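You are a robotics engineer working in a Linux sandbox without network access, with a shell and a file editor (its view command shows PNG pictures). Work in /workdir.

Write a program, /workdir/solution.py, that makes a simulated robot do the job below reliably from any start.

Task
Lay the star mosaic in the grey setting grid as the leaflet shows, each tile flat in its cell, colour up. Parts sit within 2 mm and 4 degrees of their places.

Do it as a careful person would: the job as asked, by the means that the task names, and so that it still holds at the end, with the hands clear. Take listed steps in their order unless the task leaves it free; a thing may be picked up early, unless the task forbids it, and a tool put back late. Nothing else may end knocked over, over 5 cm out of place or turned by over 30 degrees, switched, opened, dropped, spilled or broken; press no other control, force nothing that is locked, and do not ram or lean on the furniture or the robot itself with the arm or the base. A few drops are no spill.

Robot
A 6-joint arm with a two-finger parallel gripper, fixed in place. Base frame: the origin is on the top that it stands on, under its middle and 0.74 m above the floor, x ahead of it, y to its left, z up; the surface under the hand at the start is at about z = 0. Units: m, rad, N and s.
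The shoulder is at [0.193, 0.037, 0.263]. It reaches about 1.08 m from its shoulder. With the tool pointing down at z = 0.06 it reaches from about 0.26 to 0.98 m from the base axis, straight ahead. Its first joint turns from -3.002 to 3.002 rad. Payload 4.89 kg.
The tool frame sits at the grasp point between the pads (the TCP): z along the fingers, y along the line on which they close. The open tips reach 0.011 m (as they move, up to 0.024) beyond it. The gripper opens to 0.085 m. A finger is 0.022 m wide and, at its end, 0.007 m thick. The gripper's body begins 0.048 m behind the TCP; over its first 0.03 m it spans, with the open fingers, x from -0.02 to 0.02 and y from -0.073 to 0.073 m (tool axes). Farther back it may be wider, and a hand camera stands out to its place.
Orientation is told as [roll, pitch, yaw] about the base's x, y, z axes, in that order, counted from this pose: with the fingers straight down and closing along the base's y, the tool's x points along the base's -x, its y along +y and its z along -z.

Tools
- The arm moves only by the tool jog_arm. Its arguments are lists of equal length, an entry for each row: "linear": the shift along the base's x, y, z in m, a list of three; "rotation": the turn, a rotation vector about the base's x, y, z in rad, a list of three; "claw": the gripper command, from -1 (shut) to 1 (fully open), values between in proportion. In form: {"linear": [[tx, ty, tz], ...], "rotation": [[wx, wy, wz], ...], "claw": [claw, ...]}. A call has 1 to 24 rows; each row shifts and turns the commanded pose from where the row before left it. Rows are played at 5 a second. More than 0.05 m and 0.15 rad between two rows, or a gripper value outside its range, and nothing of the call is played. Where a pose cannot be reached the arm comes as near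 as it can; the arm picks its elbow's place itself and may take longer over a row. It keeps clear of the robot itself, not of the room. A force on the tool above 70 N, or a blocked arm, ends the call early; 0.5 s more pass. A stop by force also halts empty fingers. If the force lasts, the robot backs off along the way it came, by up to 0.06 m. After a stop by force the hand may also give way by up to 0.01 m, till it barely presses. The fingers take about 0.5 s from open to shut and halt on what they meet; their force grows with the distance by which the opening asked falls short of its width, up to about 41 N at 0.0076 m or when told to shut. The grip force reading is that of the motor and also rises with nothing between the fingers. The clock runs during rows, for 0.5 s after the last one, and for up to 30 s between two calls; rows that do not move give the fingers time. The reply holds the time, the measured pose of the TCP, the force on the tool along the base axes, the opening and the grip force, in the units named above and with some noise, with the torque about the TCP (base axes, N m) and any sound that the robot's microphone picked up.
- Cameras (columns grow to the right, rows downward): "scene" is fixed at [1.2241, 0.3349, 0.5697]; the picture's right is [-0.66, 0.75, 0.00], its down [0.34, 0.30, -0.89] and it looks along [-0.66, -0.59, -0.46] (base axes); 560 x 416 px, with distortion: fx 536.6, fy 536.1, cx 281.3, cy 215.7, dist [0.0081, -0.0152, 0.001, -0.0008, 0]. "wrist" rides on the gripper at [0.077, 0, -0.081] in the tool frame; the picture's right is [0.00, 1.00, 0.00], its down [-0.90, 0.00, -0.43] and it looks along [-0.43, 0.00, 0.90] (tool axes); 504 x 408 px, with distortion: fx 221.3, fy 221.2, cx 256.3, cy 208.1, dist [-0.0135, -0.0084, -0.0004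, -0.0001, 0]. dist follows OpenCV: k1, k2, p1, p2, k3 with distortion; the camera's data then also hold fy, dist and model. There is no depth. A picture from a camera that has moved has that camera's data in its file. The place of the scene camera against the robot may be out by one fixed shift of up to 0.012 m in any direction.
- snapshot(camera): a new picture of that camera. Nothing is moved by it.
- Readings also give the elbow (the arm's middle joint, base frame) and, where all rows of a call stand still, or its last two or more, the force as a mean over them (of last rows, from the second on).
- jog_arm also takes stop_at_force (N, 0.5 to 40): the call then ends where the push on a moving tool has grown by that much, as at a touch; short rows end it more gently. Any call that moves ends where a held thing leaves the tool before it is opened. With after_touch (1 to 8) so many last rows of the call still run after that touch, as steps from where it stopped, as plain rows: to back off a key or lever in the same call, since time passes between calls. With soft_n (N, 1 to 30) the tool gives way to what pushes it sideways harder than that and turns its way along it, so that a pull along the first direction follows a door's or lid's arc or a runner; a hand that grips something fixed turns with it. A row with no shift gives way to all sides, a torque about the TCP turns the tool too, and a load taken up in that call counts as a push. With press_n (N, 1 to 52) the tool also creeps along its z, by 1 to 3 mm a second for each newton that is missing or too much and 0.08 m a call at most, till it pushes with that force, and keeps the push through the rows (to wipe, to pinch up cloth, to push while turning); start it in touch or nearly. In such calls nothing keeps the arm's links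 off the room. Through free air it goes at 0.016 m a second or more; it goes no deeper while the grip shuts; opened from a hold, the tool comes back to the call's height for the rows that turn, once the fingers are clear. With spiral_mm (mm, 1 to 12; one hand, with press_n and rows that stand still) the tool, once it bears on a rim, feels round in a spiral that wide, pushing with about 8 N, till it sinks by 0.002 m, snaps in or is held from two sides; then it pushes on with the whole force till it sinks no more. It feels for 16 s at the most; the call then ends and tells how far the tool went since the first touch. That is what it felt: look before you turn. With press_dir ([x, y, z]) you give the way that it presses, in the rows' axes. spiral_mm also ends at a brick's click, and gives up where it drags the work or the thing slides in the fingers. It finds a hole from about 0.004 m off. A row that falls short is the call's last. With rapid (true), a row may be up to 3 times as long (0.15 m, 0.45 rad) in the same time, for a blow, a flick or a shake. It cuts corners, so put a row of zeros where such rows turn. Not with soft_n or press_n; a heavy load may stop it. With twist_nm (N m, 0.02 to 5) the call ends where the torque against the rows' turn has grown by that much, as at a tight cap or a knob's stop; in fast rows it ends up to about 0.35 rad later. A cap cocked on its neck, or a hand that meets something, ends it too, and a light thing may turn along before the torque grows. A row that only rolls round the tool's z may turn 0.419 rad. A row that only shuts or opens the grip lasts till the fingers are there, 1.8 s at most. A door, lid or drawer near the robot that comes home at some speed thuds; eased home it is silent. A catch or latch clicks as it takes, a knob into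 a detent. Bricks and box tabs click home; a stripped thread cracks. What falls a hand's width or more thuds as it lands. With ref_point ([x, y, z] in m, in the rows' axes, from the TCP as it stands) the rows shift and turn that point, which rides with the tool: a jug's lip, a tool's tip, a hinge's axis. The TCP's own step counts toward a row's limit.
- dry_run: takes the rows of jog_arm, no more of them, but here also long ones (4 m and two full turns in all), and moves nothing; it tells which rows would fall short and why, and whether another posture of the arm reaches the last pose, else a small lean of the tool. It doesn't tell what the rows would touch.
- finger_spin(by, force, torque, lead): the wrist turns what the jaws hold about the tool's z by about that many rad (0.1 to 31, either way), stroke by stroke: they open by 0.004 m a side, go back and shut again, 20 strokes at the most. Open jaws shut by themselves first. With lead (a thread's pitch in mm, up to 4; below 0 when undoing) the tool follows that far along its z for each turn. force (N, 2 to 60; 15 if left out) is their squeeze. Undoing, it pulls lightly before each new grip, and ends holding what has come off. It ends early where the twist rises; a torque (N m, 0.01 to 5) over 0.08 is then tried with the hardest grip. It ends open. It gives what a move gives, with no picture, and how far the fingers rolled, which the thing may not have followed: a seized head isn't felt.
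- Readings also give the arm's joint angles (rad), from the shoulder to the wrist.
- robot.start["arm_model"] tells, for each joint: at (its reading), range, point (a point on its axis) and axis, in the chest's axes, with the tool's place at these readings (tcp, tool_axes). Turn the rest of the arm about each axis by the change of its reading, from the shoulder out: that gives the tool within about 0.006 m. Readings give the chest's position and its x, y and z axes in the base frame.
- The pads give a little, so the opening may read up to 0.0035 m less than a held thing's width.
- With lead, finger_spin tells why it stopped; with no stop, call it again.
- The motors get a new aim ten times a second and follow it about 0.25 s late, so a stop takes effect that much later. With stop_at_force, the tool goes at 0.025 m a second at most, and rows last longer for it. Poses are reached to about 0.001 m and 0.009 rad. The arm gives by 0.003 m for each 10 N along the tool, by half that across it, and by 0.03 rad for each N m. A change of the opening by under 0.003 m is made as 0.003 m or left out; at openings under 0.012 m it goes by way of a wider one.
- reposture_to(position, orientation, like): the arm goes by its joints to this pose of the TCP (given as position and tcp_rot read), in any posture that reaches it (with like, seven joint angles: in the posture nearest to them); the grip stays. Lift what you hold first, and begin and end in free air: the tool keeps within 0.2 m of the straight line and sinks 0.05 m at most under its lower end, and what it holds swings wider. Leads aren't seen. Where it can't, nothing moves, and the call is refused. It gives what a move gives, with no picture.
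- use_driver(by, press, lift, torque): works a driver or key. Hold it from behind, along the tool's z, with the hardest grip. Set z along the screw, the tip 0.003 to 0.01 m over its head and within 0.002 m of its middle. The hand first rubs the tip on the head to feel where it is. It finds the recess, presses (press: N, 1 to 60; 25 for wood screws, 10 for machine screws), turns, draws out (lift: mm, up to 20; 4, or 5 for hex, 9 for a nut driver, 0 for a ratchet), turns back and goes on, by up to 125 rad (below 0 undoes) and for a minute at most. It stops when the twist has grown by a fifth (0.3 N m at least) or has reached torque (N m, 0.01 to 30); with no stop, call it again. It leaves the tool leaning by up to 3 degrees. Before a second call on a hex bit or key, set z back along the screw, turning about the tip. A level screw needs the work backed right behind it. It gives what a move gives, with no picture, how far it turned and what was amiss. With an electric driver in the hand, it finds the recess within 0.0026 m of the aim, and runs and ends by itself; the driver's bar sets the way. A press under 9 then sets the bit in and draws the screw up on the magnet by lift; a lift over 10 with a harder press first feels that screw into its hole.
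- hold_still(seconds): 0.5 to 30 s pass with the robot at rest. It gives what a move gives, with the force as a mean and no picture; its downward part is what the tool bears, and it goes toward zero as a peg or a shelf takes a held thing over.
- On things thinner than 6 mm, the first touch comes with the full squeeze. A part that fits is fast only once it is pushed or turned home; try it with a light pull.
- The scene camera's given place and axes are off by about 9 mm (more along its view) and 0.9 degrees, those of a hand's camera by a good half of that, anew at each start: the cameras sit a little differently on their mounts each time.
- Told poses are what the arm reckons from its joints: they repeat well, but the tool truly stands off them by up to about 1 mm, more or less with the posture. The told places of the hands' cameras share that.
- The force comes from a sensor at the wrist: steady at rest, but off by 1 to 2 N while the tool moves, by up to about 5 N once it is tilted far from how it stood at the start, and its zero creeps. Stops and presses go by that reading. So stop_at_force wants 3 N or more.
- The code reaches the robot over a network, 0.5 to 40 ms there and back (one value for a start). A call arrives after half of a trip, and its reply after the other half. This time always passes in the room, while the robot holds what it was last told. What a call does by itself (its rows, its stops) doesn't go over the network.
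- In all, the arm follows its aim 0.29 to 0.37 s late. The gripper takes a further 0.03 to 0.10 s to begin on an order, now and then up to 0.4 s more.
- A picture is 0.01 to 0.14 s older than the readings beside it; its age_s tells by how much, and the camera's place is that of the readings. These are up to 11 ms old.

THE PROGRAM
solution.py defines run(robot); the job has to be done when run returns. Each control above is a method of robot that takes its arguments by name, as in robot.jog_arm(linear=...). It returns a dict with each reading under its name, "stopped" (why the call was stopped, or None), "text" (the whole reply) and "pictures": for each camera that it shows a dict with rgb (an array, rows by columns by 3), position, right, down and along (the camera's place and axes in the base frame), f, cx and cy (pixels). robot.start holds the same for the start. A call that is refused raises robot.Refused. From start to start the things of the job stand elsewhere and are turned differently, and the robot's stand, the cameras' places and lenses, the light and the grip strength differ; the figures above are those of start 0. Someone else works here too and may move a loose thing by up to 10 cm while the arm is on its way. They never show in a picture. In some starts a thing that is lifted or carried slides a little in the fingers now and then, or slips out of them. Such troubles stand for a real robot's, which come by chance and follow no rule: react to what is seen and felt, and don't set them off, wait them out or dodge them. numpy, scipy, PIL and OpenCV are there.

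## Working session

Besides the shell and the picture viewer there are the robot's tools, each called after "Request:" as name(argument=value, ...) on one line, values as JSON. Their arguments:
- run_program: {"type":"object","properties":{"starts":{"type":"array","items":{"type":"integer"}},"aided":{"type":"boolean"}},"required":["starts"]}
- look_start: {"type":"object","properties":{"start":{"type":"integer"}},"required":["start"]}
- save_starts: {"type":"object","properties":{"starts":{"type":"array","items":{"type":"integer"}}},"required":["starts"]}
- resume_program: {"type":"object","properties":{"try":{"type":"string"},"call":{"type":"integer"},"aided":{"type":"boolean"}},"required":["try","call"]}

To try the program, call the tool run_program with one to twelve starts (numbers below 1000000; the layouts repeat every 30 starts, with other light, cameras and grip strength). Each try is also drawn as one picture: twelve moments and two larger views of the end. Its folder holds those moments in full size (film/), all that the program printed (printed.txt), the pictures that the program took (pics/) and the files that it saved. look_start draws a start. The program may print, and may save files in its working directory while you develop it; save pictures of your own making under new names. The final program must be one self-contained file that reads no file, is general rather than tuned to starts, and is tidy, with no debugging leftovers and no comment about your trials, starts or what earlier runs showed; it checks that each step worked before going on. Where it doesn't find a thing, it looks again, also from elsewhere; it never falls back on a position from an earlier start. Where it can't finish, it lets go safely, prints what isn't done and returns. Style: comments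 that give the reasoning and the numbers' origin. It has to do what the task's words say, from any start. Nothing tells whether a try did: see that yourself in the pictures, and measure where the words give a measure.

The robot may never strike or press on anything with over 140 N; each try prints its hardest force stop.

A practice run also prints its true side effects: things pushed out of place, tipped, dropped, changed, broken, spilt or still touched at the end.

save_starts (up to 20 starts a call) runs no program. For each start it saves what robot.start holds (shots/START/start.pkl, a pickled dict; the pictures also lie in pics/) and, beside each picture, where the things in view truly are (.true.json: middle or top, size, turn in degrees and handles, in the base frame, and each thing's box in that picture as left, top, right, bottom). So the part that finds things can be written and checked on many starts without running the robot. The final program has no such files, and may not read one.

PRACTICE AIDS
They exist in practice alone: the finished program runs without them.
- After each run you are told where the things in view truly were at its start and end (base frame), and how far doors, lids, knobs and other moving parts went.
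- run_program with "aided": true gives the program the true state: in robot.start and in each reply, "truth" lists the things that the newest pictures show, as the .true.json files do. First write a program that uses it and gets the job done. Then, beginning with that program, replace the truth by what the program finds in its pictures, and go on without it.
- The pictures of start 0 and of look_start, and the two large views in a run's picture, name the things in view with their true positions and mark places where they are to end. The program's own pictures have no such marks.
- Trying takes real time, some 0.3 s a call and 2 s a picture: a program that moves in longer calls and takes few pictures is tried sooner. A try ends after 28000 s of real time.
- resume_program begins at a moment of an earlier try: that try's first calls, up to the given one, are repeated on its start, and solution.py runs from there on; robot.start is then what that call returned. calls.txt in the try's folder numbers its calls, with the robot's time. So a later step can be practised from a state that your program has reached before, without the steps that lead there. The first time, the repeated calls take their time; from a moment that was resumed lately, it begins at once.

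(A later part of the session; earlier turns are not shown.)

```bash
cd /workdir; cat parts/50_arm.py parts/60_grasps.py
```

```text
# ---------------------------------------------------------------- moving
class Trouble(Exception):
    """A step did not work out; the hand is safe and the step may be tried anew."""


class Stuck(Exception):
    """The job cannot be carried on."""


# Whatever travels stays this high: the laid tiles reach 41 mm, a stray one on them 57 mm.
TRAVEL_Z = 0.062
# The hand behind the fingers (body, camera and the box opposite it), as seen in pictures.
# The points are 2 cm apart, so that no edge of the leaflet gets far between them.
HAND_BULK = np.vstack([
    box(np.linspace(-0.04, 0.04, 5), np.linspace(-0.05, 0.05, 6), np.linspace(-0.16, -0.08, 5)),
    box(np.linspace(-0.068, 0.1, 9), (-0.016, 0.016), (-0.062, -0.08, -0.1))])
JOINT_RADIUS = 0.06
# Parts of the robot's stand, as measured in pictures, and places from which to see under it.
SLAB = box((-0.2, 0.16), (-0.21, 0.14), (0.07, 0.10))
POLE = box((-0.16, -0.07), (-0.19, -0.1), (0.1, 1.5))
UNDER_SLAB = at_height([(0.02, -0.18), (0.13, -0.15), (0.13, 0.08), (0.05, 0.12)], 0.02)
ROW_GRAIN = np.array([1e-4] * 3 + [np.radians(0.01)] * 3)   # the robot rounds each row to this


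def fence(corners, margin):
    """The planes that bound a convex solid, moved outward by `margin`."""
    return ConvexHull(corners).equations - [0, 0, 0, margin]


def clearance(points, fences):
    """No more than the points' least distance from these solids; negative inside one."""
    return min((points @ planes[:, :3].T + planes[:, 3]).max(1).min() for planes in fences)


def robot_solids(shoulder):
    """The robot's pedestal, the slab on it, its column and the pole behind that."""
    ring = np.array([turn_z(k * np.pi / 6)[:, 0] for k in range(12)])
    column = at_height(shoulder, 0.1) + 0.075 * ring
    return [np.vstack([0.11 * ring, 0.11 * ring + 0.07 * UP]),
            SLAB, np.vstack([column, column + 0.24 * UP]), POLE]


class Arm:
    """The robot with its newest readings. Rows add up on the commanded pose, so that is
    kept track of as `aim`. `load` holds the corners of a carried tile, in the tool frame.
    On its way, all of the hand and its load stay above `level`."""

    def __init__(self, robot):
        self.robot = robot
        self.kinematics = Kinematics(robot.start)
        self.fences = [fence(solid, 0.005) for solid in robot_solids(self.kinematics.shoulder)]
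        self.mount, self.gains = np.zeros(6), np.ones(3)
        self.load, self.level = np.zeros((0, 3)), TRAVEL_Z
        self.asked = MAX_OPENING
        self.note(robot.start)
        self.aim, self.landings = self.pose, 1

    def note(self, reading):
        self.reading = reading
        self.pose = tool_pose(reading)
        self.opening = reading["gripper_width"]
        self.force = np.array(reading["wrist_force"])
        self.joints = np.array(reading["joint angles"])[self.kinematics.used]
        self.posture = OUTWARD if self.joints[4] > 0 else INWARD

    def bearing(self, point):
        return np.arctan2(*(point - self.kinematics.shoulder)[1::-1])

    def look(self):
        picture = self.robot.snapshot(camera="wrist")["pictures"]["wrist"]
        return View(picture, self.reading, self.mount, self.gains)

    def rows(self, poses, step, swing=0.13):
        """Shifts and turns, no larger than `step` and `swing`, that lead through `poses`."""
        rows = []
        for before, after in zip(poses, poses[1:]):
            change = np.r_[after.p - before.p, turn_of(after.R @ before.R.T)]
            count = int(max(np.linalg.norm(change[:3]) / step,
                            np.linalg.norm(change[3:]) / swing)) + 1
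            rows += [change / count] * count
        return np.array(rows)

    def arguments(self, rows):
        return dict(linear=rows[:, :3].tolist(), rotation=rows[:, 3:].tolist(),
                    claw=[2 * self.asked / MAX_OPENING - 1] * len(rows))

    def play(self, rows, opening=None, **options):
        """Returns whether the arm was stopped, or fell short."""
        if opening is not None:
            self.asked = float(np.clip(opening, 0, MAX_OPENING))
        rows = np.diff(np.rint(np.cumsum(rows, 0) / ROW_GRAIN), axis=0, prepend=0) * ROW_GRAIN
        # A last row at rest lets the arm, which follows 0.35 s late, settle for the readings.
        rows = np.vstack([rows, np.zeros(6)])
        for first in range(0, len(rows), 24):
            self.note(self.robot.jog_arm(**self.arguments(rows[first:first + 24]), **options))
            if self.reading["stopped"]:
                break
        for row in rows:
            self.aim = Pose(turn(row[3:]) @ self.aim.R, self.aim.p + row[:3])
        off = self.aim.inverse() @ self.pose
        stopped = bool(self.reading["stopped"]) or np.linalg.norm(off.p) > 0.005
        # After a stop only the readings tell the commanded pose. The joints' dead band puts
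        # each landing up to 0.5 mm beside it, so the landings since then are averaged.
        self.landings = 1 if stopped or "press_n" in options else min(self.landings + 1, 8)
        self.aim = self.aim.nudged(np.r_[turn_of(off.R), off.p] / self.landings)
        return stopped

    def move(self, poses, opening=None, step=0.045):
        """Go through `poses` in straight lines."""
        if self.play(self.rows([self.aim] + poses, step), opening):
            raise Trouble(f"the arm did not get through: {self.reading['stopped']}")

    def feel(self, target, opening=None, slow=0.012):
        """Go to `target`, the last `slow` of the way in 2 mm rows, which stop gently.
        Returns whether it touched something, with 4 N, twice the sensor's error in motion."""
        way = target.p - self.aim.p
        near = target.shifted(-unit(way) * min(slow, np.linalg.norm(way)))
        rows = np.vstack([self.rows([self.aim, near], 0.02), self.rows([near, target], 0.002)])
        return self.play(rows, opening, stop_at_force=4)

    def rise(self, first=0.0):
        """Go up to the level of travel: by `first` straight up, then back along the tool's
        axis, and straight up again where the arm cannot go farther back."""
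        start, outline = self.aim.shifted(first * UP), self.outline(self.opening)
        height = max(0, self.level - start(outline)[:, 2].min())
        for share in (1, 0.6, 0.3, 0):
            corner = start.shifted(share * height * start.R[:, 2] / start.R[2, 2])
            path = [start, corner, corner.shifted((1 - share) * height * UP)]
            if start.tilt < 0.05 or (
                    all(self.clear_joints(pose, self.posture, outline) is not None for pose in path[1:])
                    and self.in_reach(path, ())):
                break
        self.move(path, step=0.02)

    def grip(self, opening):
        self.move([self.aim], opening)

    def outline(self, opening):
        parts = hand_boxes(opening)
        between = [(link[:-4] + link[4:]) / 2 for link in parts[2:]]
        return np.vstack(parts + between + [HAND_BULK, self.load])

    def clear_joints(self, pose, posture, outline, margin=0.0):
        """The joint angles for this pose if the arm can stand there, else None."""
        solution = self.kinematics.solve(pose, posture)
        if solution is None or not self.kinematics.allows(solution[0]):
            return None
        joints, (elbow, *wrist) = solution
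        links = np.vstack([np.linspace(elbow, wrist[0], 5), wrist])
        if (clearance(pose(outline), self.fences) > margin
                and clearance(links, self.fences) > JOINT_RADIUS
                and links[:, 2].min() > TRAVEL_Z + JOINT_RADIUS):
            return joints
        return None

    def in_reach(self, path, then):
        """The robot's own word on this path, which also covers its links meeting each other."""
        picked = [path[k] for k in np.unique(np.linspace(0, len(path) - 1, 12).astype(int))]
        rows = self.rows([self.aim, *picked, *then], 1.0, 2.0)
        return "fall short" not in self.robot.dry_run(**self.arguments(rows))["text"]

    def paths(self, target, outline):
        """Clear paths to `target` in the present posture, the lowest first. They follow the
        joints' straight line, so the wrist unwinds within its range, but at a set height."""
        ends = [self.kinematics.solve(pose, self.posture) for pose in (self.aim, target)]
        first, last = (self.joints if end is None else end[0] for end in ends)
        count = int(max(np.abs(last - first).max() / 0.11,
                        np.linalg.norm(target.p - self.aim.p) / 0.035)) + 1
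        shares = np.arange(1, count + 1) / count
        poses = [self.kinematics.pose_at(first + share * (last - first)) for share in shares]
        # The path keeps 12 mm more room than it must, if it can. Where the arm has been
        # stopped outside its own bounds, it has two steps to get back into them.
        room = min(clearance(pose(outline), self.fences) for pose in (self.aim, target)) - 0.002
        checked = 1 if self.clear_joints(self.aim, self.posture, outline, room) is not None else 3
        for margin, floor in itertools.product((0.012, 0), (self.level, 0.12, 0.2, 0.31)):
            path = []
            for share, pose in zip(np.r_[0, shares], [self.aim] + poses):
                z = max(self.aim.p[2] + share * (target.p[2] - self.aim.p[2]),
                        floor - (outline @ pose.R[2]).min())
                path.append(Pose(pose.R, at_height(pose.p, z)))
            if all(self.clear_joints(pose, self.posture, outline, min(margin, room)) is not None
                   for pose in path[checked:]):
                # The arm cuts corners, so it rests a row where the path turns up or down.
                rise = [path[0]] * 2 if path[0].p[2] > self.aim.p[2] + 0.004 else []
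                sink = [path[-1], target] if path[-1].p[2] > target.p[2] + 0.004 else []
                yield rise + path[1:] + sink

    def travel(self, target, posture, opening=None, then=()):
        """Go to `target` by a clear path, provided that the poses `then` can follow it.
        Returns whether there was such a path."""
        outline = self.outline(self.opening if opening is None else opening)
        if any(self.clear_joints(pose, posture, outline) is None for pose in (target, *then)):
            return False
        if posture != self.posture and not self.change_posture(posture):
            return False
        for path in itertools.islice(self.paths(target, outline), 2):
            if self.in_reach(path, then):
                self.move(path, opening)
                return True
        return False

    def change_posture(self, posture):
        """Fold the wrist over at the nearest place where its swing is clear of everything."""
        outline = self.outline(self.opening)
        places = [(bearing, radius) for bearing in np.arange(-1.4, 1.41, 0.2)
                  for radius in (0.36, 0.44)]
        for bearing, radius in sorted(places, key=lambda place: abs(place[0] - self.joints[0])):
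            point = at_height(self.kinematics.shoulder, 0.2) + radius * turn_z(bearing)[:, 0]
            poses = [Pose(turn_z(bearing - side * np.pi / 2) @ TOOL_DOWN, point)
                     for side in (self.posture, posture)]
            first, last = (self.clear_joints(pose, side, outline)
                           for pose, side in zip(poses, (self.posture, posture)))
            if first is None or last is None:
                continue
            swing = [self.kinematics.pose_at(joints) for joints in np.linspace(first, last, 13)]
            if min(clearance(pose(outline), self.fences) for pose in swing) < 0.03:
                continue
            if not self.travel(poses[0], self.posture):
                continue
            try:
                self.note(self.robot.reposture_to(
                    position=point.tolist(), like=self.kinematics.as_read(last),
                    orientation=Rotation.from_matrix(poses[1].R @ TOOL_DOWN).as_euler("xyz").tolist()))
            except self.robot.Refused:
                continue
            self.aim, self.landings = self.pose, 1
            return self.posture == posture
        return False


# ---------------------------------------------------------------- grasps
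# The pads first hold 2.5 mm behind the finger tips, so 4 mm is the least for a pinch. A
# deeper one lets a tile slide a little without being lost, but with the tips resting on its
# neighbours it is then let go as far over its seat.
PINCH, LEAST_PINCH = 0.010, 0.004
PROBE_OPENING = 0.008       # the two tips side by side fit on the narrowest tile


class Tile:
    """A loose tile as last seen; `trust`, from 0 to 1, tells how clearly."""

    def __init__(self, kind, pose, trust):
        self.kind, self.pose, self.trust = kind, pose, trust
        self.failures = 0

    def covers(self, point):
        """Whether the point lies over the tile's face or within 5 mm of it."""
        local = self.pose.inverse()(point)
        beside = ((local - self.kind.rim) * self.kind.outward).sum(1).max()
        return beside < 0.005 and abs(local[2]) < 0.025

    @property
    def flat(self):
        return self.pose.R[2, 2] > np.cos(0.01)

    @property
    def solid(self):
        return self.pose(self.kind.solid)

    def tops(self):
        """Points of its upper surface: over its middle, then 0.6 of the way to its corners and
        to the middles of its sides."""
        middle, planes = self.solid.mean(0), fence(self.solid, 0)
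        corners = self.kind.corners - TILE_THICK / 2 * UP
        outer = self.pose(np.vstack([corners, (corners + np.roll(corners, 1, 0)) / 2]))
        points, planes = np.vstack([middle, middle + 0.6 * (outer - middle)]), planes[planes[:, 2] > 0.1]
        return points - np.outer(((points @ planes[:, :3].T + planes[:, 3]) / planes[:, 2]).max(1), UP)


class Grasp:
    """The tool's pose on a tile, given in the tile's frame. `held` is the tile's pose in the
    tool's frame once the pads have pulled it flush. Only a grasp at no cost is upright and
    can set the tile. It reaches `depth` past the tile's edge, and still holds if the tool
    stops short by `give`."""

    def __init__(self, tool, flush, width, depth=PINCH, cost=0.0):
        self.tool, self.held, self.width = tool, flush.inverse(), width
        self.cost, self.give, self.upright = cost, depth - LEAST_PINCH, bool(cost == 0)
        # 5.5 mm of play a side, and more where the pads come askew.
        askew = abs(tool.R[:, 2] @ flush.R[:, 1])
        self.opening = min(width + 0.011 + 0.02 * askew, MAX_OPENING)


def tool_at(axes, tips, width):
    """The tool's pose that has its finger tips' middle at the point `tips`."""
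    return Pose(axes, tips - axes[:, 2] * tip_reach(width))


def upright_grasps(kind):
    tools = [tool_at(grip.frame.R @ TOOL_DOWN, grip.frame.p - PINCH * UP, grip.width)
             for grip in kind.grips]
    return [Grasp(tool, tool, grip.width) for tool, grip in zip(tools, kind.grips)]


def tip_points(width, opening):
    """Points on the two finger tips, open and closed, in the tool frame."""
    return np.vstack([box((-PAD_HALF, 0, PAD_HALF),
                          np.outer((1, -1), (gap / 2, gap / 2 + PAD_THICK)).ravel(),
                          (tip_reach(gap),)) for gap in (width, opening)])


LEAN_STEP = np.radians(8)
RESTING_TURNS = np.array([TOOL_DOWN @ turn(steps * LEAN_STEP * axis)
                          for axis in np.eye(3)[:2] for steps in range(-7, 8)])


def resting_turn(kind, held, width):
    """The tool's best axes for laying down a tile that it holds so, and their merit: 2 if
    the tile is then flat, over 1.72 if it falls flat (each kind does from 48 degrees or
    less), and else up to 1 as it comes to stand on a long side, to be taken again from there."""
    ups = RESTING_TURNS[:, 2]
    foot = (ups @ held(kind.solid).T).min(1)
    pads, rest = np.vstack(hand_boxes(width)[:2]), np.vstack(hand_boxes(width)[2:] + [HAND_BULK])
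    clear = ((ups @ pads.T).min(1) > foot - 0.004) & ((ups @ rest.T).min(1) > foot + 0.011)
    ups = ups @ held.R
    sides = np.cross(np.roll(kind.corners, -1, 0) - kind.corners, UP)
    sides = unit(sides[np.linalg.norm(sides, axis=1) > 0.03])
    merits = np.where(ups[:, 2] > 0.72, 1 + ups[:, 2], -(ups @ sides.T).min(1)) - 2 * ~clear
    return RESTING_TURNS[merits.argmax()], merits.max()


def deep_grasp(tile, grip, flush, roll, cost):
    """The grasp with the pads turned by `roll` from the axes `flush`, as deep as the ground
    allows, up to 9 mm; or None if that is too little."""
    axes = flush @ turn([roll, 0, 0])
    world = tile.pose.R @ axes
    if world[2, 2] > -0.55:
        return None
    weights = np.exp(-grip.patch @ flush[:, 2] / 0.004)
    anchor = weights @ grip.patch / weights.sum()
    tips = anchor + grip.width / 2 * abs(np.sin(roll)) * axes[:, 2]
    points = tip_points(grip.width, grip.width + 0.011)

    def depth_to(level):
        lowest = (tile.pose @ tool_at(axes, tips, grip.width))(points)[:, 2].min()
        return (level - lowest) / world[2, 2]

    # A tile on the table may lie against a board, which then stops a finger. The lower
    # corner of a leaning pad gets deepest, so the hold is moved to 5.5 mm from that.
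    ground = tile.solid[:, 2].min()
    board = max(ground, BOARD_THICK)
    if depth_to(board) < 0.007 and abs(world[2, 0]) > 0.2:
        tips = tips + 0.0055 * np.sign(world[2, 0]) * axes[:, 0]
    depth = min(0.009, depth_to(ground + 0.002))
    if depth < 0.0045:
        return None
    cost += angle_of(-world[2, 2]) + 4 * abs(roll) + 150 * np.clip(0.007 - depth_to(board), 0, 0.01)
    tool = tool_at(axes, tips + depth * axes[:, 2], grip.width)
    return Grasp(tool, Pose(flush @ axes.T, anchor) @ tool.shifted(-anchor), grip.width, depth,
                 cost)


def fetching_grasps(tile):
    """Deep grasps with a leaning tool, for a tile that does not lie flat and face up, or
    lies where the upright tool cannot go."""
    kind, grasps = tile.kind, []
    for grip, steps in itertools.product(kind.grips + kind.spare, range(-22, 23)):
        flush = grip.frame.R @ turn([0, steps * LEAN_STEP, 0]) @ TOOL_DOWN
        if tile.pose.R[2] @ flush[:, 2] > -0.2:
            continue
        held = tool_at(flush, grip.patch.mean(0), grip.width).inverse()
        merit = resting_turn(kind, held, grip.width)[1]
        if merit > (1 if tile.pose.R[2, 2] > -0.3 else 0.75):
            cost = 1 + 2 * (2 - merit) + 0.5 * angle_of(-flush[2, 2]) + (grip in kind.spare)
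            grasps += filter(None, (deep_grasp(tile, grip, flush, roll, cost)
                                    for roll in (0, -0.15, 0.15, -0.3, 0.3, -0.5, 0.5)))
    return grasps
```

```bash
cd /workdir; cat parts/70_scene.py
```

```text
# ---------------------------------------------------------------- looking round
# Leans of the tool for a look, as turns about the line from the robot's column and across it.
# A negative turn across the line points the tool outward, which adds to the reach.
LEANS = [(0, 0), (0, -0.3), (0, 0.3), (0.3, 0), (-0.3, 0),
         (0, -0.6), (0, 0.6), (0.6, 0), (-0.6, 0), (0.45, 0.45), (-0.45, 0.45),
         (0, -0.85), (0, 0.85), (0.35, 0.78), (-0.35, 0.78), (0.6, 0.6), (-0.6, 0.6)]
ROOM_STEP = 0.005
HIGH_LOOK = 0.52            # from this far the whole hand stays above the leaflet's top


def sight_pose(point, distance, axes):
    """The tool's pose that shows `point` in the middle of what the fingers leave free of the
    picture, 0.25 rad from the tool's axis."""
    sight = distance * np.array([-np.sin(0.25), 0, np.cos(0.25)])
    return Pose(axes, point - axes @ (sight + CAMERA_ON_TOOL.p))


class Scene:
    """What is known of the table, and the looks that find it out."""

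    def __init__(self, arm):
        self.arm = arm
        self.grid = self.leaflet = None
        self.floor = FLOOR_Z    # the height of the grid's floor
        self.boards = []        # their corners
        self.laid = []          # (kind, number of the cell)
        self.tiles = []
        self.surveys = []
        self.screens = robot_solids(arm.kinematics.shoulder)[:3]   # they hide the table

    def cell(self, kind, index):
        return self.grid @ kind.cells[index]

    def free_cells(self, kind):
        return [index for index in range(4) if (kind, index) not in self.laid]

    def cell_near(self, tile):
        """The number of the free cell that this tile misses by less than 8 mm, or None."""
        for index in self.free_cells(tile.kind):
            cell = self.cell(tile.kind, index)
            over = Pose(levelled(tile.pose).R, at_height(tile.pose.p, cell.p[2]))
            if tile.kind.apart(over, cell) < 0.008 and tile.pose.p[2] < cell.p[2] + 0.012:
                return index
        return None

    def laid_solids(self, only=None):
        return [self.cell(kind, index)(kind.solid) for kind, index in self.laid
                if only in (None, kind)]

    def hidden(self, view, kind):
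        """The pixels in which no loose tile of this kind is to be sought."""
        return grown(view.hand, 2) | view.outline(self.screens + self.laid_solids(kind), 1)

    def tool_axes(self, point, yaws=None, leans=LEANS):
        """Ways to hold the tool over this point: upright first, and with the least turn."""
        if yaws is None:
            yaws = self.arm.aim.yaw + np.radians([180, 225, 135, 270, 90, 315, 45, 0])
        return [turn(turn_z(self.arm.bearing(point)) @ at_height(lean, 0)) @ turn_z(yaw) @ TOOL_DOWN
                for lean, yaw in itertools.product(leans, yaws)]

    def look_at(self, point, distance, yaws=None, leans=LEANS, wanted=None):
        """A view of `point` from the first pose that can be reached and whose line of sight,
        back from the point, is `wanted`; or None."""
        arm = self.arm
        opening = None if len(arm.load) else MAX_OPENING
        postures = [OUTWARD] if arm.posture == OUTWARD else [INWARD] + [OUTWARD] * (not len(arm.load))
        outline = arm.outline(arm.opening)
        # The robot's slab overhangs the table. Sights that pass it with 12 mm to spare go first.
        for margin, axes in itertools.product((0.012, 0), self.tool_axes(point, yaws, leans)):
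            pose = sight_pose(point, distance, axes)
            passing = clearance(np.linspace(point, pose(CAMERA_ON_TOOL.p), 80), [fence(SLAB, 0)])
            if pose(outline)[:, 2].min() < TRAVEL_Z or passing < margin:
                continue
            if wanted and not wanted(unit(pose(CAMERA_ON_TOOL.p) - point)):
                continue
            if any(arm.travel(pose, posture, opening) for posture in postures):
                return arm.look()
        return None

    def lookouts(self, first, further=()):
        """The point `first`, then points that cover all that the arm can reach, nearest first."""
        points = [at_height(self.arm.kinematics.shoulder, 0) + radius * turn_z(bearing)[:, 0]
                  for radius, step in ((0.38, 0.8), (0.78, 0.45))
                  for bearing in step * np.arange(-4, 5) if abs(bearing) < 1.9] + list(further)
        return [at_height(first, 0)] + sorted(points, key=lambda p: np.linalg.norm(p - first))

    def find_grid(self):
        """Seek the grid from the lookouts, at first or after it has been moved."""
        for point in self.lookouts(np.array([0.45, -0.15, 0]) if self.grid is None else self.grid.p):
            view = self.look_at(point, HIGH_LOOK, leans=LEANS[:2])
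            grid = view and search_grid(view, self.laid, np.radians(np.arange(0, 90, 3)))
            if grid is None:
                continue
            if self.grid is not None:
                # Keep the cells' numbers: of the four quarter turns take the nearest.
                twist = turn_of(grid.R @ self.grid.R.T)[2]
                grid = Pose(turn_z(wrap(twist, np.pi / 2)) @ self.grid.R, grid.p)
            if self.refit_grid(view, grid, [], (5, 3, 2), 0.01):
                return view
        raise Stuck("the grid is not to be seen")

    def refit_grid(self, view, grid, solids, reaches, spread):
        """Measure the grid anew in this view, near `grid`. Returns whether it was there."""
        grid = Pose(grid.R, at_height(grid.p, self.floor))
        laid = [(grid @ kind.cells[index])(kind.solid) for kind, index in self.laid]
        hidden = view.hand | view.outline(laid + solids + self.screens)
        grid, share, count = refine_grid(view, grid, hidden, reaches, spread)
        if share < 0.5 or count < 25:
            return False
        self.grid = grid
        return True

    def check_grid(self, view, solids=()):
        """Whether this close view shows the grid where it was; if not, it is sought anew."""
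        if self.refit_grid(view, self.grid, list(solids), (5, 2.5, 1.5), 0.003):
            return True
        dbg("  GRID LOST")  #DEV
        self.find_grid()
        return False

    def find_leaflet(self, views):
        """Find the leaflet, which stands beside the grid and faces it, to 3 cm."""
        guesses = [[*(self.grid.p + away * turn_z(bearing)[:, 1])[:2], bearing + skew]
                   for bearing in np.radians(np.arange(0, 360, 5))
                   for away in (0.16, 0.2, 0.24, 0.28, 0.32) for skew in (-0.3, 0, 0.3)]
        for point in self.lookouts(self.grid.p)[1:5]:
            pose, score = fit_sheet(views, paper, LEAFLET, LEAFLET_LEAN, guesses, 0.012)
            if score > 0.36:
                break
            views += filter(None, [self.look_at(point, HIGH_LOOK, leans=LEANS[:2])])
        self.set_leaflet(pose, 0.03)

    def set_leaflet(self, pose, margin):
        """Its stand fills the space behind it."""
        self.leaflet, sheet = pose, pose(LEAFLET)
        behind = at_height(sheet[2:], 0) - 0.06 * unit(at_height(pose.R[:, 2], 0))
        self.screens[3:] = [np.vstack([sheet, behind])]
        self.arm.fences[4:] = [fence(self.screens[3], margin)]

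    def calibrate(self):
        """Find the camera's mount from views of the empty grid all round, some leaning.
        Returns these views."""
        arm, views = self.arm, []
        yaws = arm.bearing(self.grid.p) + np.linspace(-2.9, 2.3, 7)
        for number, yaw in enumerate(yaws if arm.joints[5] > 0 else yaws[::-1]):
            views += filter(None, [self.look_at(self.grid.p, 0.23, [yaw],
                                                np.roll(LEANS[:5], -number, 0))])
        if len(views) < 3:
            raise Trouble("the grid cannot be seen from enough sides")
        mount, grid, share = calibrate(views, self.grid, arm.mount)
        dbg("calibrated", len(views), "%.2f" % share)  #DEV
        if share < 0.75:
            raise Trouble("the views of the grid do not agree")
        arm.mount, self.grid, self.floor = mount, grid, grid.p[2]
        arm.gains = arm.gains * white_balance(views, self.grid)
        return views

    @property
    def base(self):
        """The grid as a solid, from the table to the top of its ribs."""
        span = (-WOOD_HALF, WOOD_HALF)
        return self.grid(box(span, span, (-FLOOR_Z, RIB_HIGH)))

    def over_grid(self, point, margin=0.0):
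        return np.abs(self.grid.inverse()(point)[:2]).max() < WOOD_HALF + margin

    def highest_rest(self, point):
        """The highest level on which a loose tile can rest at this point."""
        return FLOOR_Z + TILE_THICK if self.over_grid(point, 0.04) else BOARD_THICK

    def spots(self, view, hidden, kind, centre, half, any_side=False):
        """The patches of this colour that are seen steeply enough and are within reach; with
        `any_side` also grey ones, but none on the grid, which is grey itself."""
        image, least = (view.bodies(kind), 0.75) if any_side else (view.likeness(kind), kind.least)
        spots = [spot for spot in tile_spots(view, image, least, hidden, centre, half)
                 if np.linalg.norm(view.rise(spot[0])) < 2.2 and np.linalg.norm(spot[0]) < 1.2]
        if any_side:
            return [spot for spot in spots if not self.over_grid(spot[0], 0.005)]
        if kind.tint is None:
            # A white tile on the grid has to stand out from its grey floor, by a sixth or more.
            corners = [cell.p * [1, 1, 0] for cell in KINDS[3].cells]
            pixels = view.project(self.grid(np.array(corners)))
            columns, rows = np.int32(pixels[view.shows(pixels, hidden)]).T
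            levels = cv2.blur(view.likeness(kind), (5, 5))[rows, columns]
            floor = np.median(levels) if len(levels) else np.inf
            spots = [(point, floor - 0.1 if self.over_grid(point) else low, high)
                     for point, low, high in spots
                     if high > floor + 0.15 or not self.over_grid(point)]
        return spots

    def enter(self, tile):
        """Put a tile on the list, in place of what was known less surely of the same one."""
        known = [other for other in self.tiles if other.kind is tile.kind and other is not tile
                 and (other.covers(tile.pose.p) or tile.covers(other.pose.p))]
        if all(tile.trust >= other.trust for other in known):
            tile.failures = max(other.failures for other in known + [tile])
            self.tiles = [other for other in self.tiles if other not in known + [tile]] + [tile]

    def note_tiles(self, view, kinds, centre, half, any_side=False):
        """Enter the tiles whose faces this view shows, taking them as flat for now. White ones,
        whose faces look grey when they lean, are also sought by their whole outline, and so
        are the others with `any_side`."""
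        for kind in kinds:
            hidden, found = self.hidden(view, kind), []
            for spot in self.spots(view, hidden, kind, centre, half):
                point, low, high = spot
                if any(tile.covers(point) for tile in found):
                    continue
                pose, score = guess_tile(view, hidden, kind, spot, (0.0,), self.highest_rest(point))
                pose, fit = refine_tile([view], [hidden], kind, pose, LYING / 2, (2, 1.5))
                trust = score * (0.2 + 0.7 * fit) * min(1, (high - low) / 0.6)
                # The grey sides of other tiles get a trust of up to a third as white faces.
                if score > 0.35 and (kind.tint is not None or trust > (0.3 if self.over_grid(point) else 0.5)):
                    found.append(Tile(kind, levelled(pose), trust))
            if any_side or kind.tint is None:
                for point, *_ in self.spots(view, hidden, kind, centre, half, True)[:16]:
                    if not any(tile.covers(point) for tile in found + self.tiles):
                        pose = measure_body([view], [hidden], kind, point, BOARD_THICK)
                        found += [Tile(kind, pose, 0.51)] if pose else []
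            for tile in found:
                self.enter(tile)

    def measure(self, tile, views):
        """Measure the tile in the last view and as many before it as show it. If it has been
        moved, take the nearest of its kind. Returns the number of views that agree on it."""
        kind = tile.kind
        hiddens = [self.hidden(view, kind) for view in views]
        # Off the grid, a white face that fits less than well is better judged by its body.
        least_fit = 0.85 if kind.tint is None and not self.over_grid(tile.pose.p) else 0.6
        if tile.trust == 1 and (len(views) > 1 or self.over_grid(tile.pose.p)):
            pose, fit, count = settle_tile(views, hiddens, kind, tile.pose)
            dbg("   follow %.2f" % fit, count, "tilt %.0f" % np.degrees(pose.tilt))  #DEV
            if fit > max(0.8, least_fit):
                tile.pose = pose
                return count
        others = [other for other in self.tiles if other is not tile and other.trust > 0.5]
        tries = [(np.linalg.norm(spot[0] - tile.pose.p) + 0.03 * any_side, any_side, spot)
                 for any_side in (False, True)
                 for spot in self.spots(views[-1], hiddens[-1], kind, tile.pose.p, 0.16, any_side)
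                 if tile.covers(spot[0]) or not any(other.covers(spot[0]) for other in others
                                                    if any_side or other.kind is kind)]
        for _, any_side, spot in sorted(tries, key=lambda entry: entry[0])[:5]:
            highest = self.highest_rest(spot[0])
            if any_side:
                # Views from before the tile was found elsewhere may not show it.
                showing = [(view, hidden) for view, hidden in zip(views, hiddens)
                           if view is views[-1] or view.shows(view.project(spot[0][None]), hidden, 20)[0]]
                pose, count = measure_body(*zip(*showing), kind, spot[0], highest), len(showing)
            else:
                pose, count = measure_face(views, hiddens, kind, spot, highest, least_fit)
            if pose:
                tile.pose, tile.trust = pose, 1.0
                self.enter(tile)
                return count
        return 0

    def survey(self):
        """Look over the boards, which lie on either side of the grid, along the leaflet."""
        self.boards = []
        for side in (1, -1):
            point = at_height(self.grid.p + side * 0.3 * self.leaflet.R[:, 0], 0)
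            view = self.look_at(point, 0.45)
            if view:
                self.surveys.append(view)
                self.note_tiles(view, KINDS, point, 0.42)
                guesses = [(point + shift)[:2].tolist() + [self.leaflet.yaw]
                           for shift in box(*[np.linspace(-0.16, 0.16, 21)] * 2, (0,))]
                pose, score = fit_sheet([view], wood, BOARD, np.eye(3), guesses, 0.005,
                                        self.screens + [self.base])
                dbg("board %.2f" % score, np.round(pose.p[:2], 3))  #DEV
                self.boards += [pose(BOARD)] if score > 0.25 else []

    def measure_leaflet(self, views):
        """With the calibrated camera the leaflet is found to 5 mm."""
        guess = [*self.leaflet.p[:2], self.leaflet.yaw]
        self.set_leaflet(fit_sheet(views, paper, LEAFLET, LEAFLET_LEAN, [guess], 0.003)[0], 0.008)

    def solids(self, without=None):
        """The grid, the laid tiles and those of the loose ones that are surely there."""
        return [self.base] + self.laid_solids() + [
            tile.solid for tile in self.tiles if tile is not without and tile.trust > 0.5]

    def ways_out(self, tile):
        """Shifts that slide this tile into the open, the best first. It is kept from running
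        into anything, and from going up onto a board."""
        middle, shoulder = tile.solid.mean(0), self.arm.kinematics.shoulder
        rim = at_height(np.vstack([tile.solid, tile.pose(tile.kind.rim[::2])]), 0)
        shifts = np.array([[length * turn_z(heading)[:, 0] for length in np.arange(0, 0.25, 0.01)]
                           for heading in self.grid.yaw + np.radians(np.arange(0, 360, 7.5))])
        blocked, room = 0, 0.05
        for number, solid in enumerate(self.boards + self.solids(tile) + self.screens):
            planes = fence(prism(solid, -1, 1), 0)
            if solid[:, 2].max() < middle[2] + 0.004 and clearance(middle[None], [planes]) < 0:
                continue        # the tile lies on this one
            gaps = ((shifts[:, :, None] + rim) @ planes[:, :3].T + planes[:, 3]).max(3).min(2)
            # The pose is 2 mm unsure, and what overlaps from the start does no harm.
            blocked = np.maximum(blocked, np.minimum(gaps[:, :1], 0) - 0.002 - gaps)
            room = np.minimum(room, gaps + 0.04 * (number < len(self.boards)))
        reach = np.linalg.norm((middle + shifts - shoulder)[..., :2], axis=2)
        chance = np.random.default_rng(tile.failures).random((len(shifts), 1))
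        costs = (8 * np.maximum.accumulate(blocked, 1) - room + 0.12 * np.linalg.norm(shifts, axis=2)
                 + 0.3 * np.maximum(np.abs(reach - 0.5) - 0.25, 0) + 0.003 * tile.failures * chance)
        # One shift for each heading, of 2 cm or more.
        best = 2 + costs[:, 2:].argmin(1)
        order = np.argsort(costs[np.arange(len(best)), best])
        return shifts[order, best[order]]

    def room(self):
        """A lattice of points on the table, and how far each is from anything but bare wood."""
        free = False
        for view in self.surveys:
            hidden = view.hand | view.outline(self.screens, 4)
            rgb, valid, world = view.from_above(cv2.GaussianBlur(view.rgb, (0, 0), 1.5), hidden,
                                                self.grid.p, 0.6, ROOM_STEP, 0.0)
            # Table and wood are brown, unlike the floor of the room; any edge shows in the hue.
            hue = rgb / (rgb.sum(2, keepdims=True) + 25)
            uneven = cv2.morphologyEx(hue, cv2.MORPH_GRADIENT, np.ones((3, 3))).max(2) > 0.02
            free = free | valid & ~uneven & (hue[..., 0] - hue[..., 1] > 0.035)
        free = np.uint8(free & (np.abs(self.grid.inverse()(world)[..., :2]).max(2) > WOOD_HALF))
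        for tile in self.tiles:
            if tile.trust > 0.3:
                corners = (tile.solid - world[0, 0])[:, :2] / ROOM_STEP
                cv2.fillConvexPoly(free, cv2.convexHull(np.int32(np.rint(corners))), 0)
        free[[0, -1]] = free[:, [0, -1]] = 0
        return world, ROOM_STEP * cv2.distanceTransform(free, cv2.DIST_L2, 5)

    def free_places(self, rim, start):
        """Points and turns at which a shape with this rim has 20 mm of room all round, which
        the fingers need. They lie well inside the upright tool's reach of 0.28 to 0.94 m from
        the robot's column, and come in the order of the detour between `start` and the grid."""
        world, room = self.room()
        points = world[::5, ::5].reshape(-1, 3)
        reach = np.linalg.norm((points - self.arm.kinematics.shoulder)[:, :2], axis=1)
        points = points[(reach > 0.36) & (reach < 0.82)]
        detour = (np.linalg.norm(points - start, axis=1)
                  + 1.2 * np.linalg.norm(points - self.grid.p, axis=1))
        places = []
        for yaw in np.radians(np.arange(-180, 180, 30)):
            at = np.float32((points[:, None] + rim @ turn_z(yaw).T - world[0, 0]) / ROOM_STEP)
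            least = cv2.remap(room, at[..., 0], at[..., 1], cv2.INTER_LINEAR).min(1)
            # Up to 15 mm more room is worth a detour.
            costs = detour + 0.03 * abs(yaw) - 10 * np.minimum(least, 0.035)
            places += [(costs[k], points[k], yaw) for k in np.flatnonzero(least > 0.02)]
        return [place[1:] for place in sorted(places, key=lambda place: place[0])]
```

```bash
cd /workdir; sed -n 1,300p parts/80_job.py
```

```text
# ---------------------------------------------------------------- the job
STAND_OFF = 0.065           # from here the camera has the whole tile ahead of the fingers
HOVER = TILE_THICK + 0.005  # a tile this far over its seat clears its neighbours
PATIENCE = 20               # rounds in a row without a tile laid before giving up


class Job:
    """Picks the tiles and sets them. `tile`, `grasp` and `held` tell what is in the hand."""

    def __init__(self, robot):
        self.arm = Arm(robot)
        self.scene = Scene(self.arm)
        self.tile = self.grasp = self.held = None
        self.seated = None      # the level at which the finger tips meet a laid tile
        self.barred = []        # poses and postures for setting that the robot has declined
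        self.last_seen = {}     # for each kind, where a search for it begins
        self.looks = 0          # looks for a missing tile since the last one was laid

    def prepare(self, start):
        arm, scene = self.arm, self.scene
        views = [View(start["pictures"]["scene"], start),
                 View(start["pictures"]["wrist"], start, arm.mount)]
        arm.move([Pose(arm.pose.R, at_height(arm.pose.p, max(arm.pose.p[2], 0.38)))])
        views.append(scene.find_grid())
        scene.find_leaflet(views)
        for tries_left in (2, 1, 0):
            try:
                views = scene.calibrate()
                self.gauge_fingers()
                break
            except Trouble as trouble:
                dbg("TROUBLE", trouble)  #DEV
                if not tries_left:
                    raise Stuck(trouble)
                arm.rise()
                scene.find_grid()
        scene.survey()
        scene.measure_leaflet(views + scene.surveys)
        dbg("mount", np.round(arm.mount, 4), np.round(scene.grid.p, 4), np.round(turn_of(scene.grid.R), 4))  #DEV
        dbg([[round(float(t.trust), 2) for t in scene.tiles if t.kind is k] for k in KINDS])  #DEV

    def gauge_fingers(self):
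        """Views alone leave the camera's height over the finger tips unsure by a millimetre.
        Settle it by both seeing and touching the floor of a square cell."""
        arm, scene = self.arm, self.scene
        for cell, grip in itertools.product(KINDS[3].cells, KINDS[3].grips):
            floor = Pose((cell @ grip.frame).R, at_height(cell.p, 0))
            tool = scene.grid @ floor @ tool_at(TOOL_DOWN, np.zeros(3), PROBE_OPENING)
            if not arm.travel(tool.shifted(0.045 * UP), OUTWARD, PROBE_OPENING, [tool]):
                continue
            if scene.refit_grid(arm.look(), scene.grid, [], (3, 2, 1.5), 0.003):
                level = self.feel_level((scene.grid @ floor).p, 0.005)
                error = level - (scene.grid @ floor).p[2]
                dbg("gauge %.2f level %.1f" % (1000 * error, 1000 * level))  #DEV
                arm.move([tool.shifted(0.045 * UP)], step=0.02)
                # A rib would be 4 mm too high, the wooden base 5 mm too low.
                if abs(error) > 0.002 or not scene.refit_grid(arm.look(), scene.grid, [], (3, 2, 1.5), 0.003):
                    raise Trouble("the grid is not where it was seen")
                arm.mount[3:] -= error * CAMERA_ON_TOOL.R[2]
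                scene.floor, self.seated = level, level + TILE_THICK
                return
        raise Trouble("the floor of the grid cannot be touched")

    def feel_level(self, point, depth):
        """The height at which the closed finger tips meet something, down to `depth` under
        this point. The tool is upright and near by."""
        arm = self.arm
        tool = tool_at(arm.aim.R, point, PROBE_OPENING)
        # The tips reach farther as they close, so they first get 9 mm over the point.
        above = Pose(tool.R, at_height(tool.p, max(arm.aim.p[2], tool.p[2] + 0.009)))
        if np.linalg.norm(above.p - arm.aim.p) > 0.002:
            arm.move([Pose(tool.R, at_height(arm.aim.p, above.p[2])), above], step=0.02)
        if above.p[2] < tool.p[2] + 0.03:
            arm.grip(PROBE_OPENING)
        if not arm.feel(tool.shifted(-depth * UP), PROBE_OPENING, depth + 0.007):
            raise Trouble("nothing is to be felt where a face should be")
        return arm.pose.p[2] - tip_reach(PROBE_OPENING)

    # ------------------------------------------------------------ picking
    def settings(self, kind, held, width, posture):
        """The ways to set a tile that is held so, by the arm's model, the handiest first:
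        (number of the cell, the tile's pose in the grid's frame)."""
        arm, ways = self.arm, []
        outline = np.vstack([arm.outline(width), held(kind.solid)])
        for index, same in itertools.product(self.scene.free_cells(kind), kind.alike):
            seat = kind.cells[index] @ same
            tool = self.scene.grid @ seat @ held.inverse()
            if any(side == posture and np.linalg.norm(tool.p - pose.p) < 0.01
                   and np.linalg.norm(turn_of(tool.R @ pose.R.T)) < 0.2
                   for pose, side in self.barred):
                continue
            joints = [arm.clear_joints(pose, posture, outline)
                      for pose in (tool, tool.shifted(0.04 * UP))]
            if joints[0] is not None and joints[1] is not None:
                ways.append((abs(joints[0][5] - arm.joints[5]), index, seat))
        return [way[1:] for way in sorted(ways, key=lambda way: way[0])]

    def setting_grasps(self, kind, posture):
        return [grasp for grasp in upright_grasps(kind)
                if self.settings(kind, grasp.held, grasp.width, posture)]

    def plans(self, tile):
        """Grasps and postures for this tile, the best first. Each failure changes the choice."""
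        arm = self.arm
        if tile.flat and tile.failures % 3 < 2:
            for posture in (arm.posture, -arm.posture):
                grasps = sorted(self.setting_grasps(tile.kind, posture),
                                key=lambda grasp: -np.trace((tile.pose @ grasp.tool).R @ arm.aim.R.T))
                yield from ((grasp, posture) for grasp in np.roll(grasps, -tile.failures))
        random = np.random.default_rng(tile.failures)
        grasps = sorted(fetching_grasps(tile),
                        key=lambda grasp: grasp.cost + 0.2 * tile.failures * random.random())
        yield from ((grasp, posture) for posture in (OUTWARD, INWARD) for grasp in grasps)

    def stand_over(self, tile):
        """Go to where the best grasp that is free and in reach begins. Returns it, or None."""
        arm = self.arm
        # A neighbour may have been moved; in the end only touch can rule a grasp out.
        solids = self.scene.solids(tile)[:None if tile.failures % 6 < 4 else 1 + len(self.scene.laid)]
        clutter = [fence(solid, 0.001) for solid in solids]
        for grasp, posture in self.plans(tile):
            tool = tile.pose @ grasp.tool
            shallow = tool.shifted(min(0, 0.002 - grasp.give) * tool.R[:, 2])
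            fingers = shallow(tip_points(grasp.width, grasp.opening))
            rest = tool(np.vstack(hand_boxes(grasp.opening)[2:] + [HAND_BULK]))
            if clearance(np.vstack([fingers, rest]), clutter) < 0 or rest[:, 2].min() < 0.014:
                continue
            if arm.travel(tool.shifted(-STAND_OFF * tool.R[:, 2]), posture, grasp.opening, [tool]):
                return grasp
        return None

    def study(self, tile):
        """Look at the tile from close by till its pose is sure. One view will do for a flat
        tile whose height is going to be felt; else it takes two from different sides.
        Returns the last view, or None if the tile is gone."""
        arm, scene, views, count = self.arm, self.scene, [], 0
        grasp = self.stand_over(tile)
        simple = grasp and grasp.upright and not tile.failures
        view = arm.look() if grasp else scene.look_at(tile.pose.p, 0.2)
        for _ in range(4):
            if view is None:
                break
            views.append(view)
            expected = tile.pose.p
            count = scene.measure(tile, views[-3:])
            if count and np.linalg.norm(tile.pose.p - expected) > 0.03:
                views, count = views[-1:], 1
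            elif count > 1 or count and simple and tile.flat and not scene.over_grid(tile.pose.p):
                break
            taken = np.array([unit(view.camera.p - tile.pose.p) for view in views])
            face = tile.pose.R[:, 2] if count else UP
            view = (scene.look_at(tile.pose.p, 0.2, wanted=lambda sight:
                                  (taken @ sight).max() < 0.9 and sight @ face > 0.45)
                    or scene.look_at(tile.pose.p, 0.2,
                                     wanted=lambda sight: (taken @ sight).max() < 0.96))
        return views[-1] if count else None

    def pressing_poses(self, tile, clutter):
        """Free poses of the tool in which the lowest edge of its closed tips is on the tile."""
        arm, tips = self.arm, tip_points(0, 0)
        outline = arm.outline(0)
        for axes, top in itertools.product(self.scene.tool_axes(tile.pose.p), tile.tops()):
            weights = np.exp(-tips @ axes[2] / 0.001)
            tool = Pose(axes, top - axes @ (weights @ tips) / weights.sum())
            if (clearance(tool(outline), arm.fences) > 0 and tool(HAND_BULK)[:, 2].min() > 0.014
                    and clearance(tool(outline), clutter) > 0):
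                yield tool

    def drag(self, tile):
        """Slide a tile that is hard to get at into the open, with the finger tips on top."""
        arm, scene = self.arm, self.scene
        tile.failures += 1
        clutter = [fence(solid, 0.001) for solid in scene.solids(tile)]
        tools = list(itertools.islice(self.pressing_poses(tile, clutter), 150))
        for shift, tool in itertools.product(scene.ways_out(tile)[:8], tools):
            above = tool.shifted(0.008 * UP)
            if clearance(tool.shifted(shift)(HAND_BULK), clutter) > 0 and any(
                    arm.travel(above.shifted(-0.05 * tool.R[:, 2]), posture, 0,
                               [above, tool, tool.shifted(shift)])
                    for posture in (arm.posture, -arm.posture)):
                break
        else:
            raise Trouble(f"a {tile.kind.name} cannot be reached")
        # The face lies no lower than that of a tile on the table.
        depth = np.clip(tool(tip_points(0, 0))[:, 2].min() - 0.012, 0.004, 0.016)
        if not (arm.feel(above) or arm.feel(tool.shifted(-depth * UP), slow=0.024)):
            raise Trouble(f"the {tile.kind.name} is not to be felt")
        level = arm.pose(tip_points(0, 0))[:, 2].min()
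        if scene.over_grid(tool.p, PAD_HALF) and abs(level - scene.floor + WOOD_BELOW) < 0.001:
            raise Trouble("the fingers have met the base of the grid")
        # The arm gives 3 mm to 10 N, so this presses with about 5 N; the pads grip better
        # than the table does. A stop at 7 N is too weak to move the grid.
        start = arm.aim.shifted(-0.0015 * UP)
        arm.move([start])
        dbg("  drag", np.round(1000 * shift), "tilt %.0f" % np.degrees(tool.tilt), "touch %.1f level %.1f" % (1000 * (arm.pose.p[2] - tool.p[2]), 1000 * level), arm.force)  #DEV
        stopped = arm.play(arm.rows([start, start.shifted(shift)], 0.006), stop_at_force=7)
        dbg("  dragged", stopped, np.round(1000 * (arm.pose.p - start.p)), arm.force)  #DEV
        tile.pose = tile.pose.shifted(at_height(arm.pose.p - start.p, 0))
        arm.rise()

    def pick(self, tile, grasp, view):
        """Take the tile that `view` showed, from where this grasp begins, and lift it."""
        arm, scene, kind = self.arm, self.scene, tile.kind
        tile.failures += 1
        if grasp.upright:
            # A picture tells the height only roughly, and with it the place along its ray.
            # No face lies lower than that of a tile on the table.
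            seen = tile.pose.p[2]
            error = self.feel_level(tile.pose.p, np.clip(seen - 0.013, 0.004, 0.016)) - seen
            pose, fit = refine_tile([view], [scene.hidden(view, kind)], kind,
                                    tile.pose.shifted(error * view.rise(tile.pose.p)),
                                    LYING * [1, 1, 1, 1, 1, 0.001], (2.5, 1.5))
            dbg("  felt %.1f top %.1f fit %.2f" % (1000 * error, 1000 * (seen + error), fit))  #DEV
            if fit < 0.5:
                raise Trouble(f"the {kind.name} is not at the height at which it was seen")
            tile.pose = levelled(pose)
            arm.move([(tile.pose @ grasp.tool).shifted((PINCH + 0.004) * UP)], grasp.opening)
        tool = tile.pose @ grasp.tool
        if arm.feel(tool, slow=0.02):
            # The tips go 1.5 mm farther as they close, so the tool makes room for that.
            if (tool.p - arm.pose.p) @ tool.R[:, 2] > grasp.give:
                raise Trouble(f"a finger met something beside the {kind.name}")
            arm.move([arm.aim.shifted(-0.0015 * tool.R[:, 2])])
        # Asking for 9 mm less than the width gives the full squeeze.
        arm.grip(grasp.width - 0.009)
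        dbg("  grip", "up" * grasp.upright, arm.posture, "cost %.2f" % grasp.cost, arm.opening, arm.reading["grip_force"], np.round(1000 * (tool.inverse() @ arm.pose).p, 1), "tilt %.0f" % np.degrees(tool.tilt))  #DEV
        if abs(arm.opening - grasp.width) > (0.002 if grasp.upright else 0.007):
            raise Trouble(f"the fingers did not close on the sides of the {kind.name}")
        # The pads centre the tile between them; along them it stays where it was.
        missed = (arm.pose.inverse() @ tile.pose).p - grasp.tool.inverse().p
        self.tile, self.grasp = tile, grasp
        scene.tiles.remove(tile)
        self.hold(grasp.held.shifted(missed * [1, 0, 1]))
        arm.rise(0.004)
        self.check_grip()

    def hold(self, held):
        """A tile is carried just over the others, so that it lands gently if it slips. It
        still clears them by 5 mm if it sags by 0.1 rad."""
        arm, kind, self.held = self.arm, self.tile.kind, held
        arm.load, arm.level = np.zeros((0, 3)), TRAVEL_Z
        if held:
            highest = max(self.seated, np.vstack(self.scene.solids())[:, 2].max())
            arm.load, arm.level = held(kind.solid), highest + 0.005 + 0.1 * kind.radius

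    def gripping(self):
        return self.arm.opening > self.arm.asked + 0.003 and self.arm.reading["grip_force"] > 8

    def check_grip(self):
        if not self.gripping():
            raise Trouble(f"the {self.tile.kind.name} has slipped out of the fingers")

    def let_go(self):
        """Open the fingers; the tile is then a loose one again, about where it was held."""
        self.tile.pose, self.tile.failures = levelled(self.arm.pose @ self.held), 0
        self.scene.enter(self.tile)
        self.hold(None)
        self.arm.grip(self.arm.opening + 0.006)

    # ------------------------------------------------------------ setting
    def measure_held(self, view):
        """Measure the tile in the hand. Returns whether it is still held well for setting."""
        kind, hidden = self.tile.kind, grown(view.hand, 2)
        # Touch gave its height in the fingers and the pads give its turn. If it has slid
        # since, then along the pads and round the line on which they close.
        in_tool = np.kron(np.eye(2), self.held.R)
        (firm, firm_fit), (loose, loose_fit) = (
            refine_tile([view], [hidden], kind, view.tool @ self.held, np.diag(spread) @ in_tool, reaches)
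            for spread, reaches in (((0.005, 0.005, 0.008, 0.0015, 0.0015, 0.0002), (5, 2.5, 1.5)),
                                    ((0.005, 0.1, 0.008, 0.003, 0.0015, 0.003), (8, 5, 2.5, 1.5))))
        d, e = (view.tool @ self.held).inverse() @ firm, firm.inverse() @ loose  #DEV
        dbg("  held %.2f" % firm_fit, np.round(d.p * 1000, 2), "%.1f" % (1000 * turn_of(d.R)[2]), "loose %.2f" % loose_fit, np.round(self.held.R @ e.p * 1000, 1), np.round(np.degrees(self.held.R @ turn_of(e.R)), 1))  #DEV
        pose, fit = (loose, loose_fit) if loose_fit > firm_fit + 0.12 else (firm, firm_fit)
        self.hold(view.tool.inverse() @ pose)
        return fit > 0.5 and self.held.tilt < np.radians(8)

    def hover(self):
        """Bring the held tile over a free cell. Returns the cell's number and the tile's pose
        in it, or None if the tile, as it is held, cannot be brought to any."""
        arm = self.arm
        for index, seat in self.settings(self.tile.kind, self.held, self.grasp.width, arm.posture):
            tool = self.scene.grid @ seat @ self.held.inverse()
            if arm.travel(tool.shifted(HOVER * UP), arm.posture, None, [tool]):
                self.check_grip()
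                return index, seat
            self.barred.append((tool, arm.posture))
        return None

    def set_down(self):
        """Let the held tile go into a free cell. Returns the cell's number, or None if the
        tile has to be taken anew for that."""
        arm, scene = self.arm, self.scene
        for _ in range(3):
            setting = self.hover()
            if setting is None:
                return None
            index, seat = setting
            view = arm.look()
```

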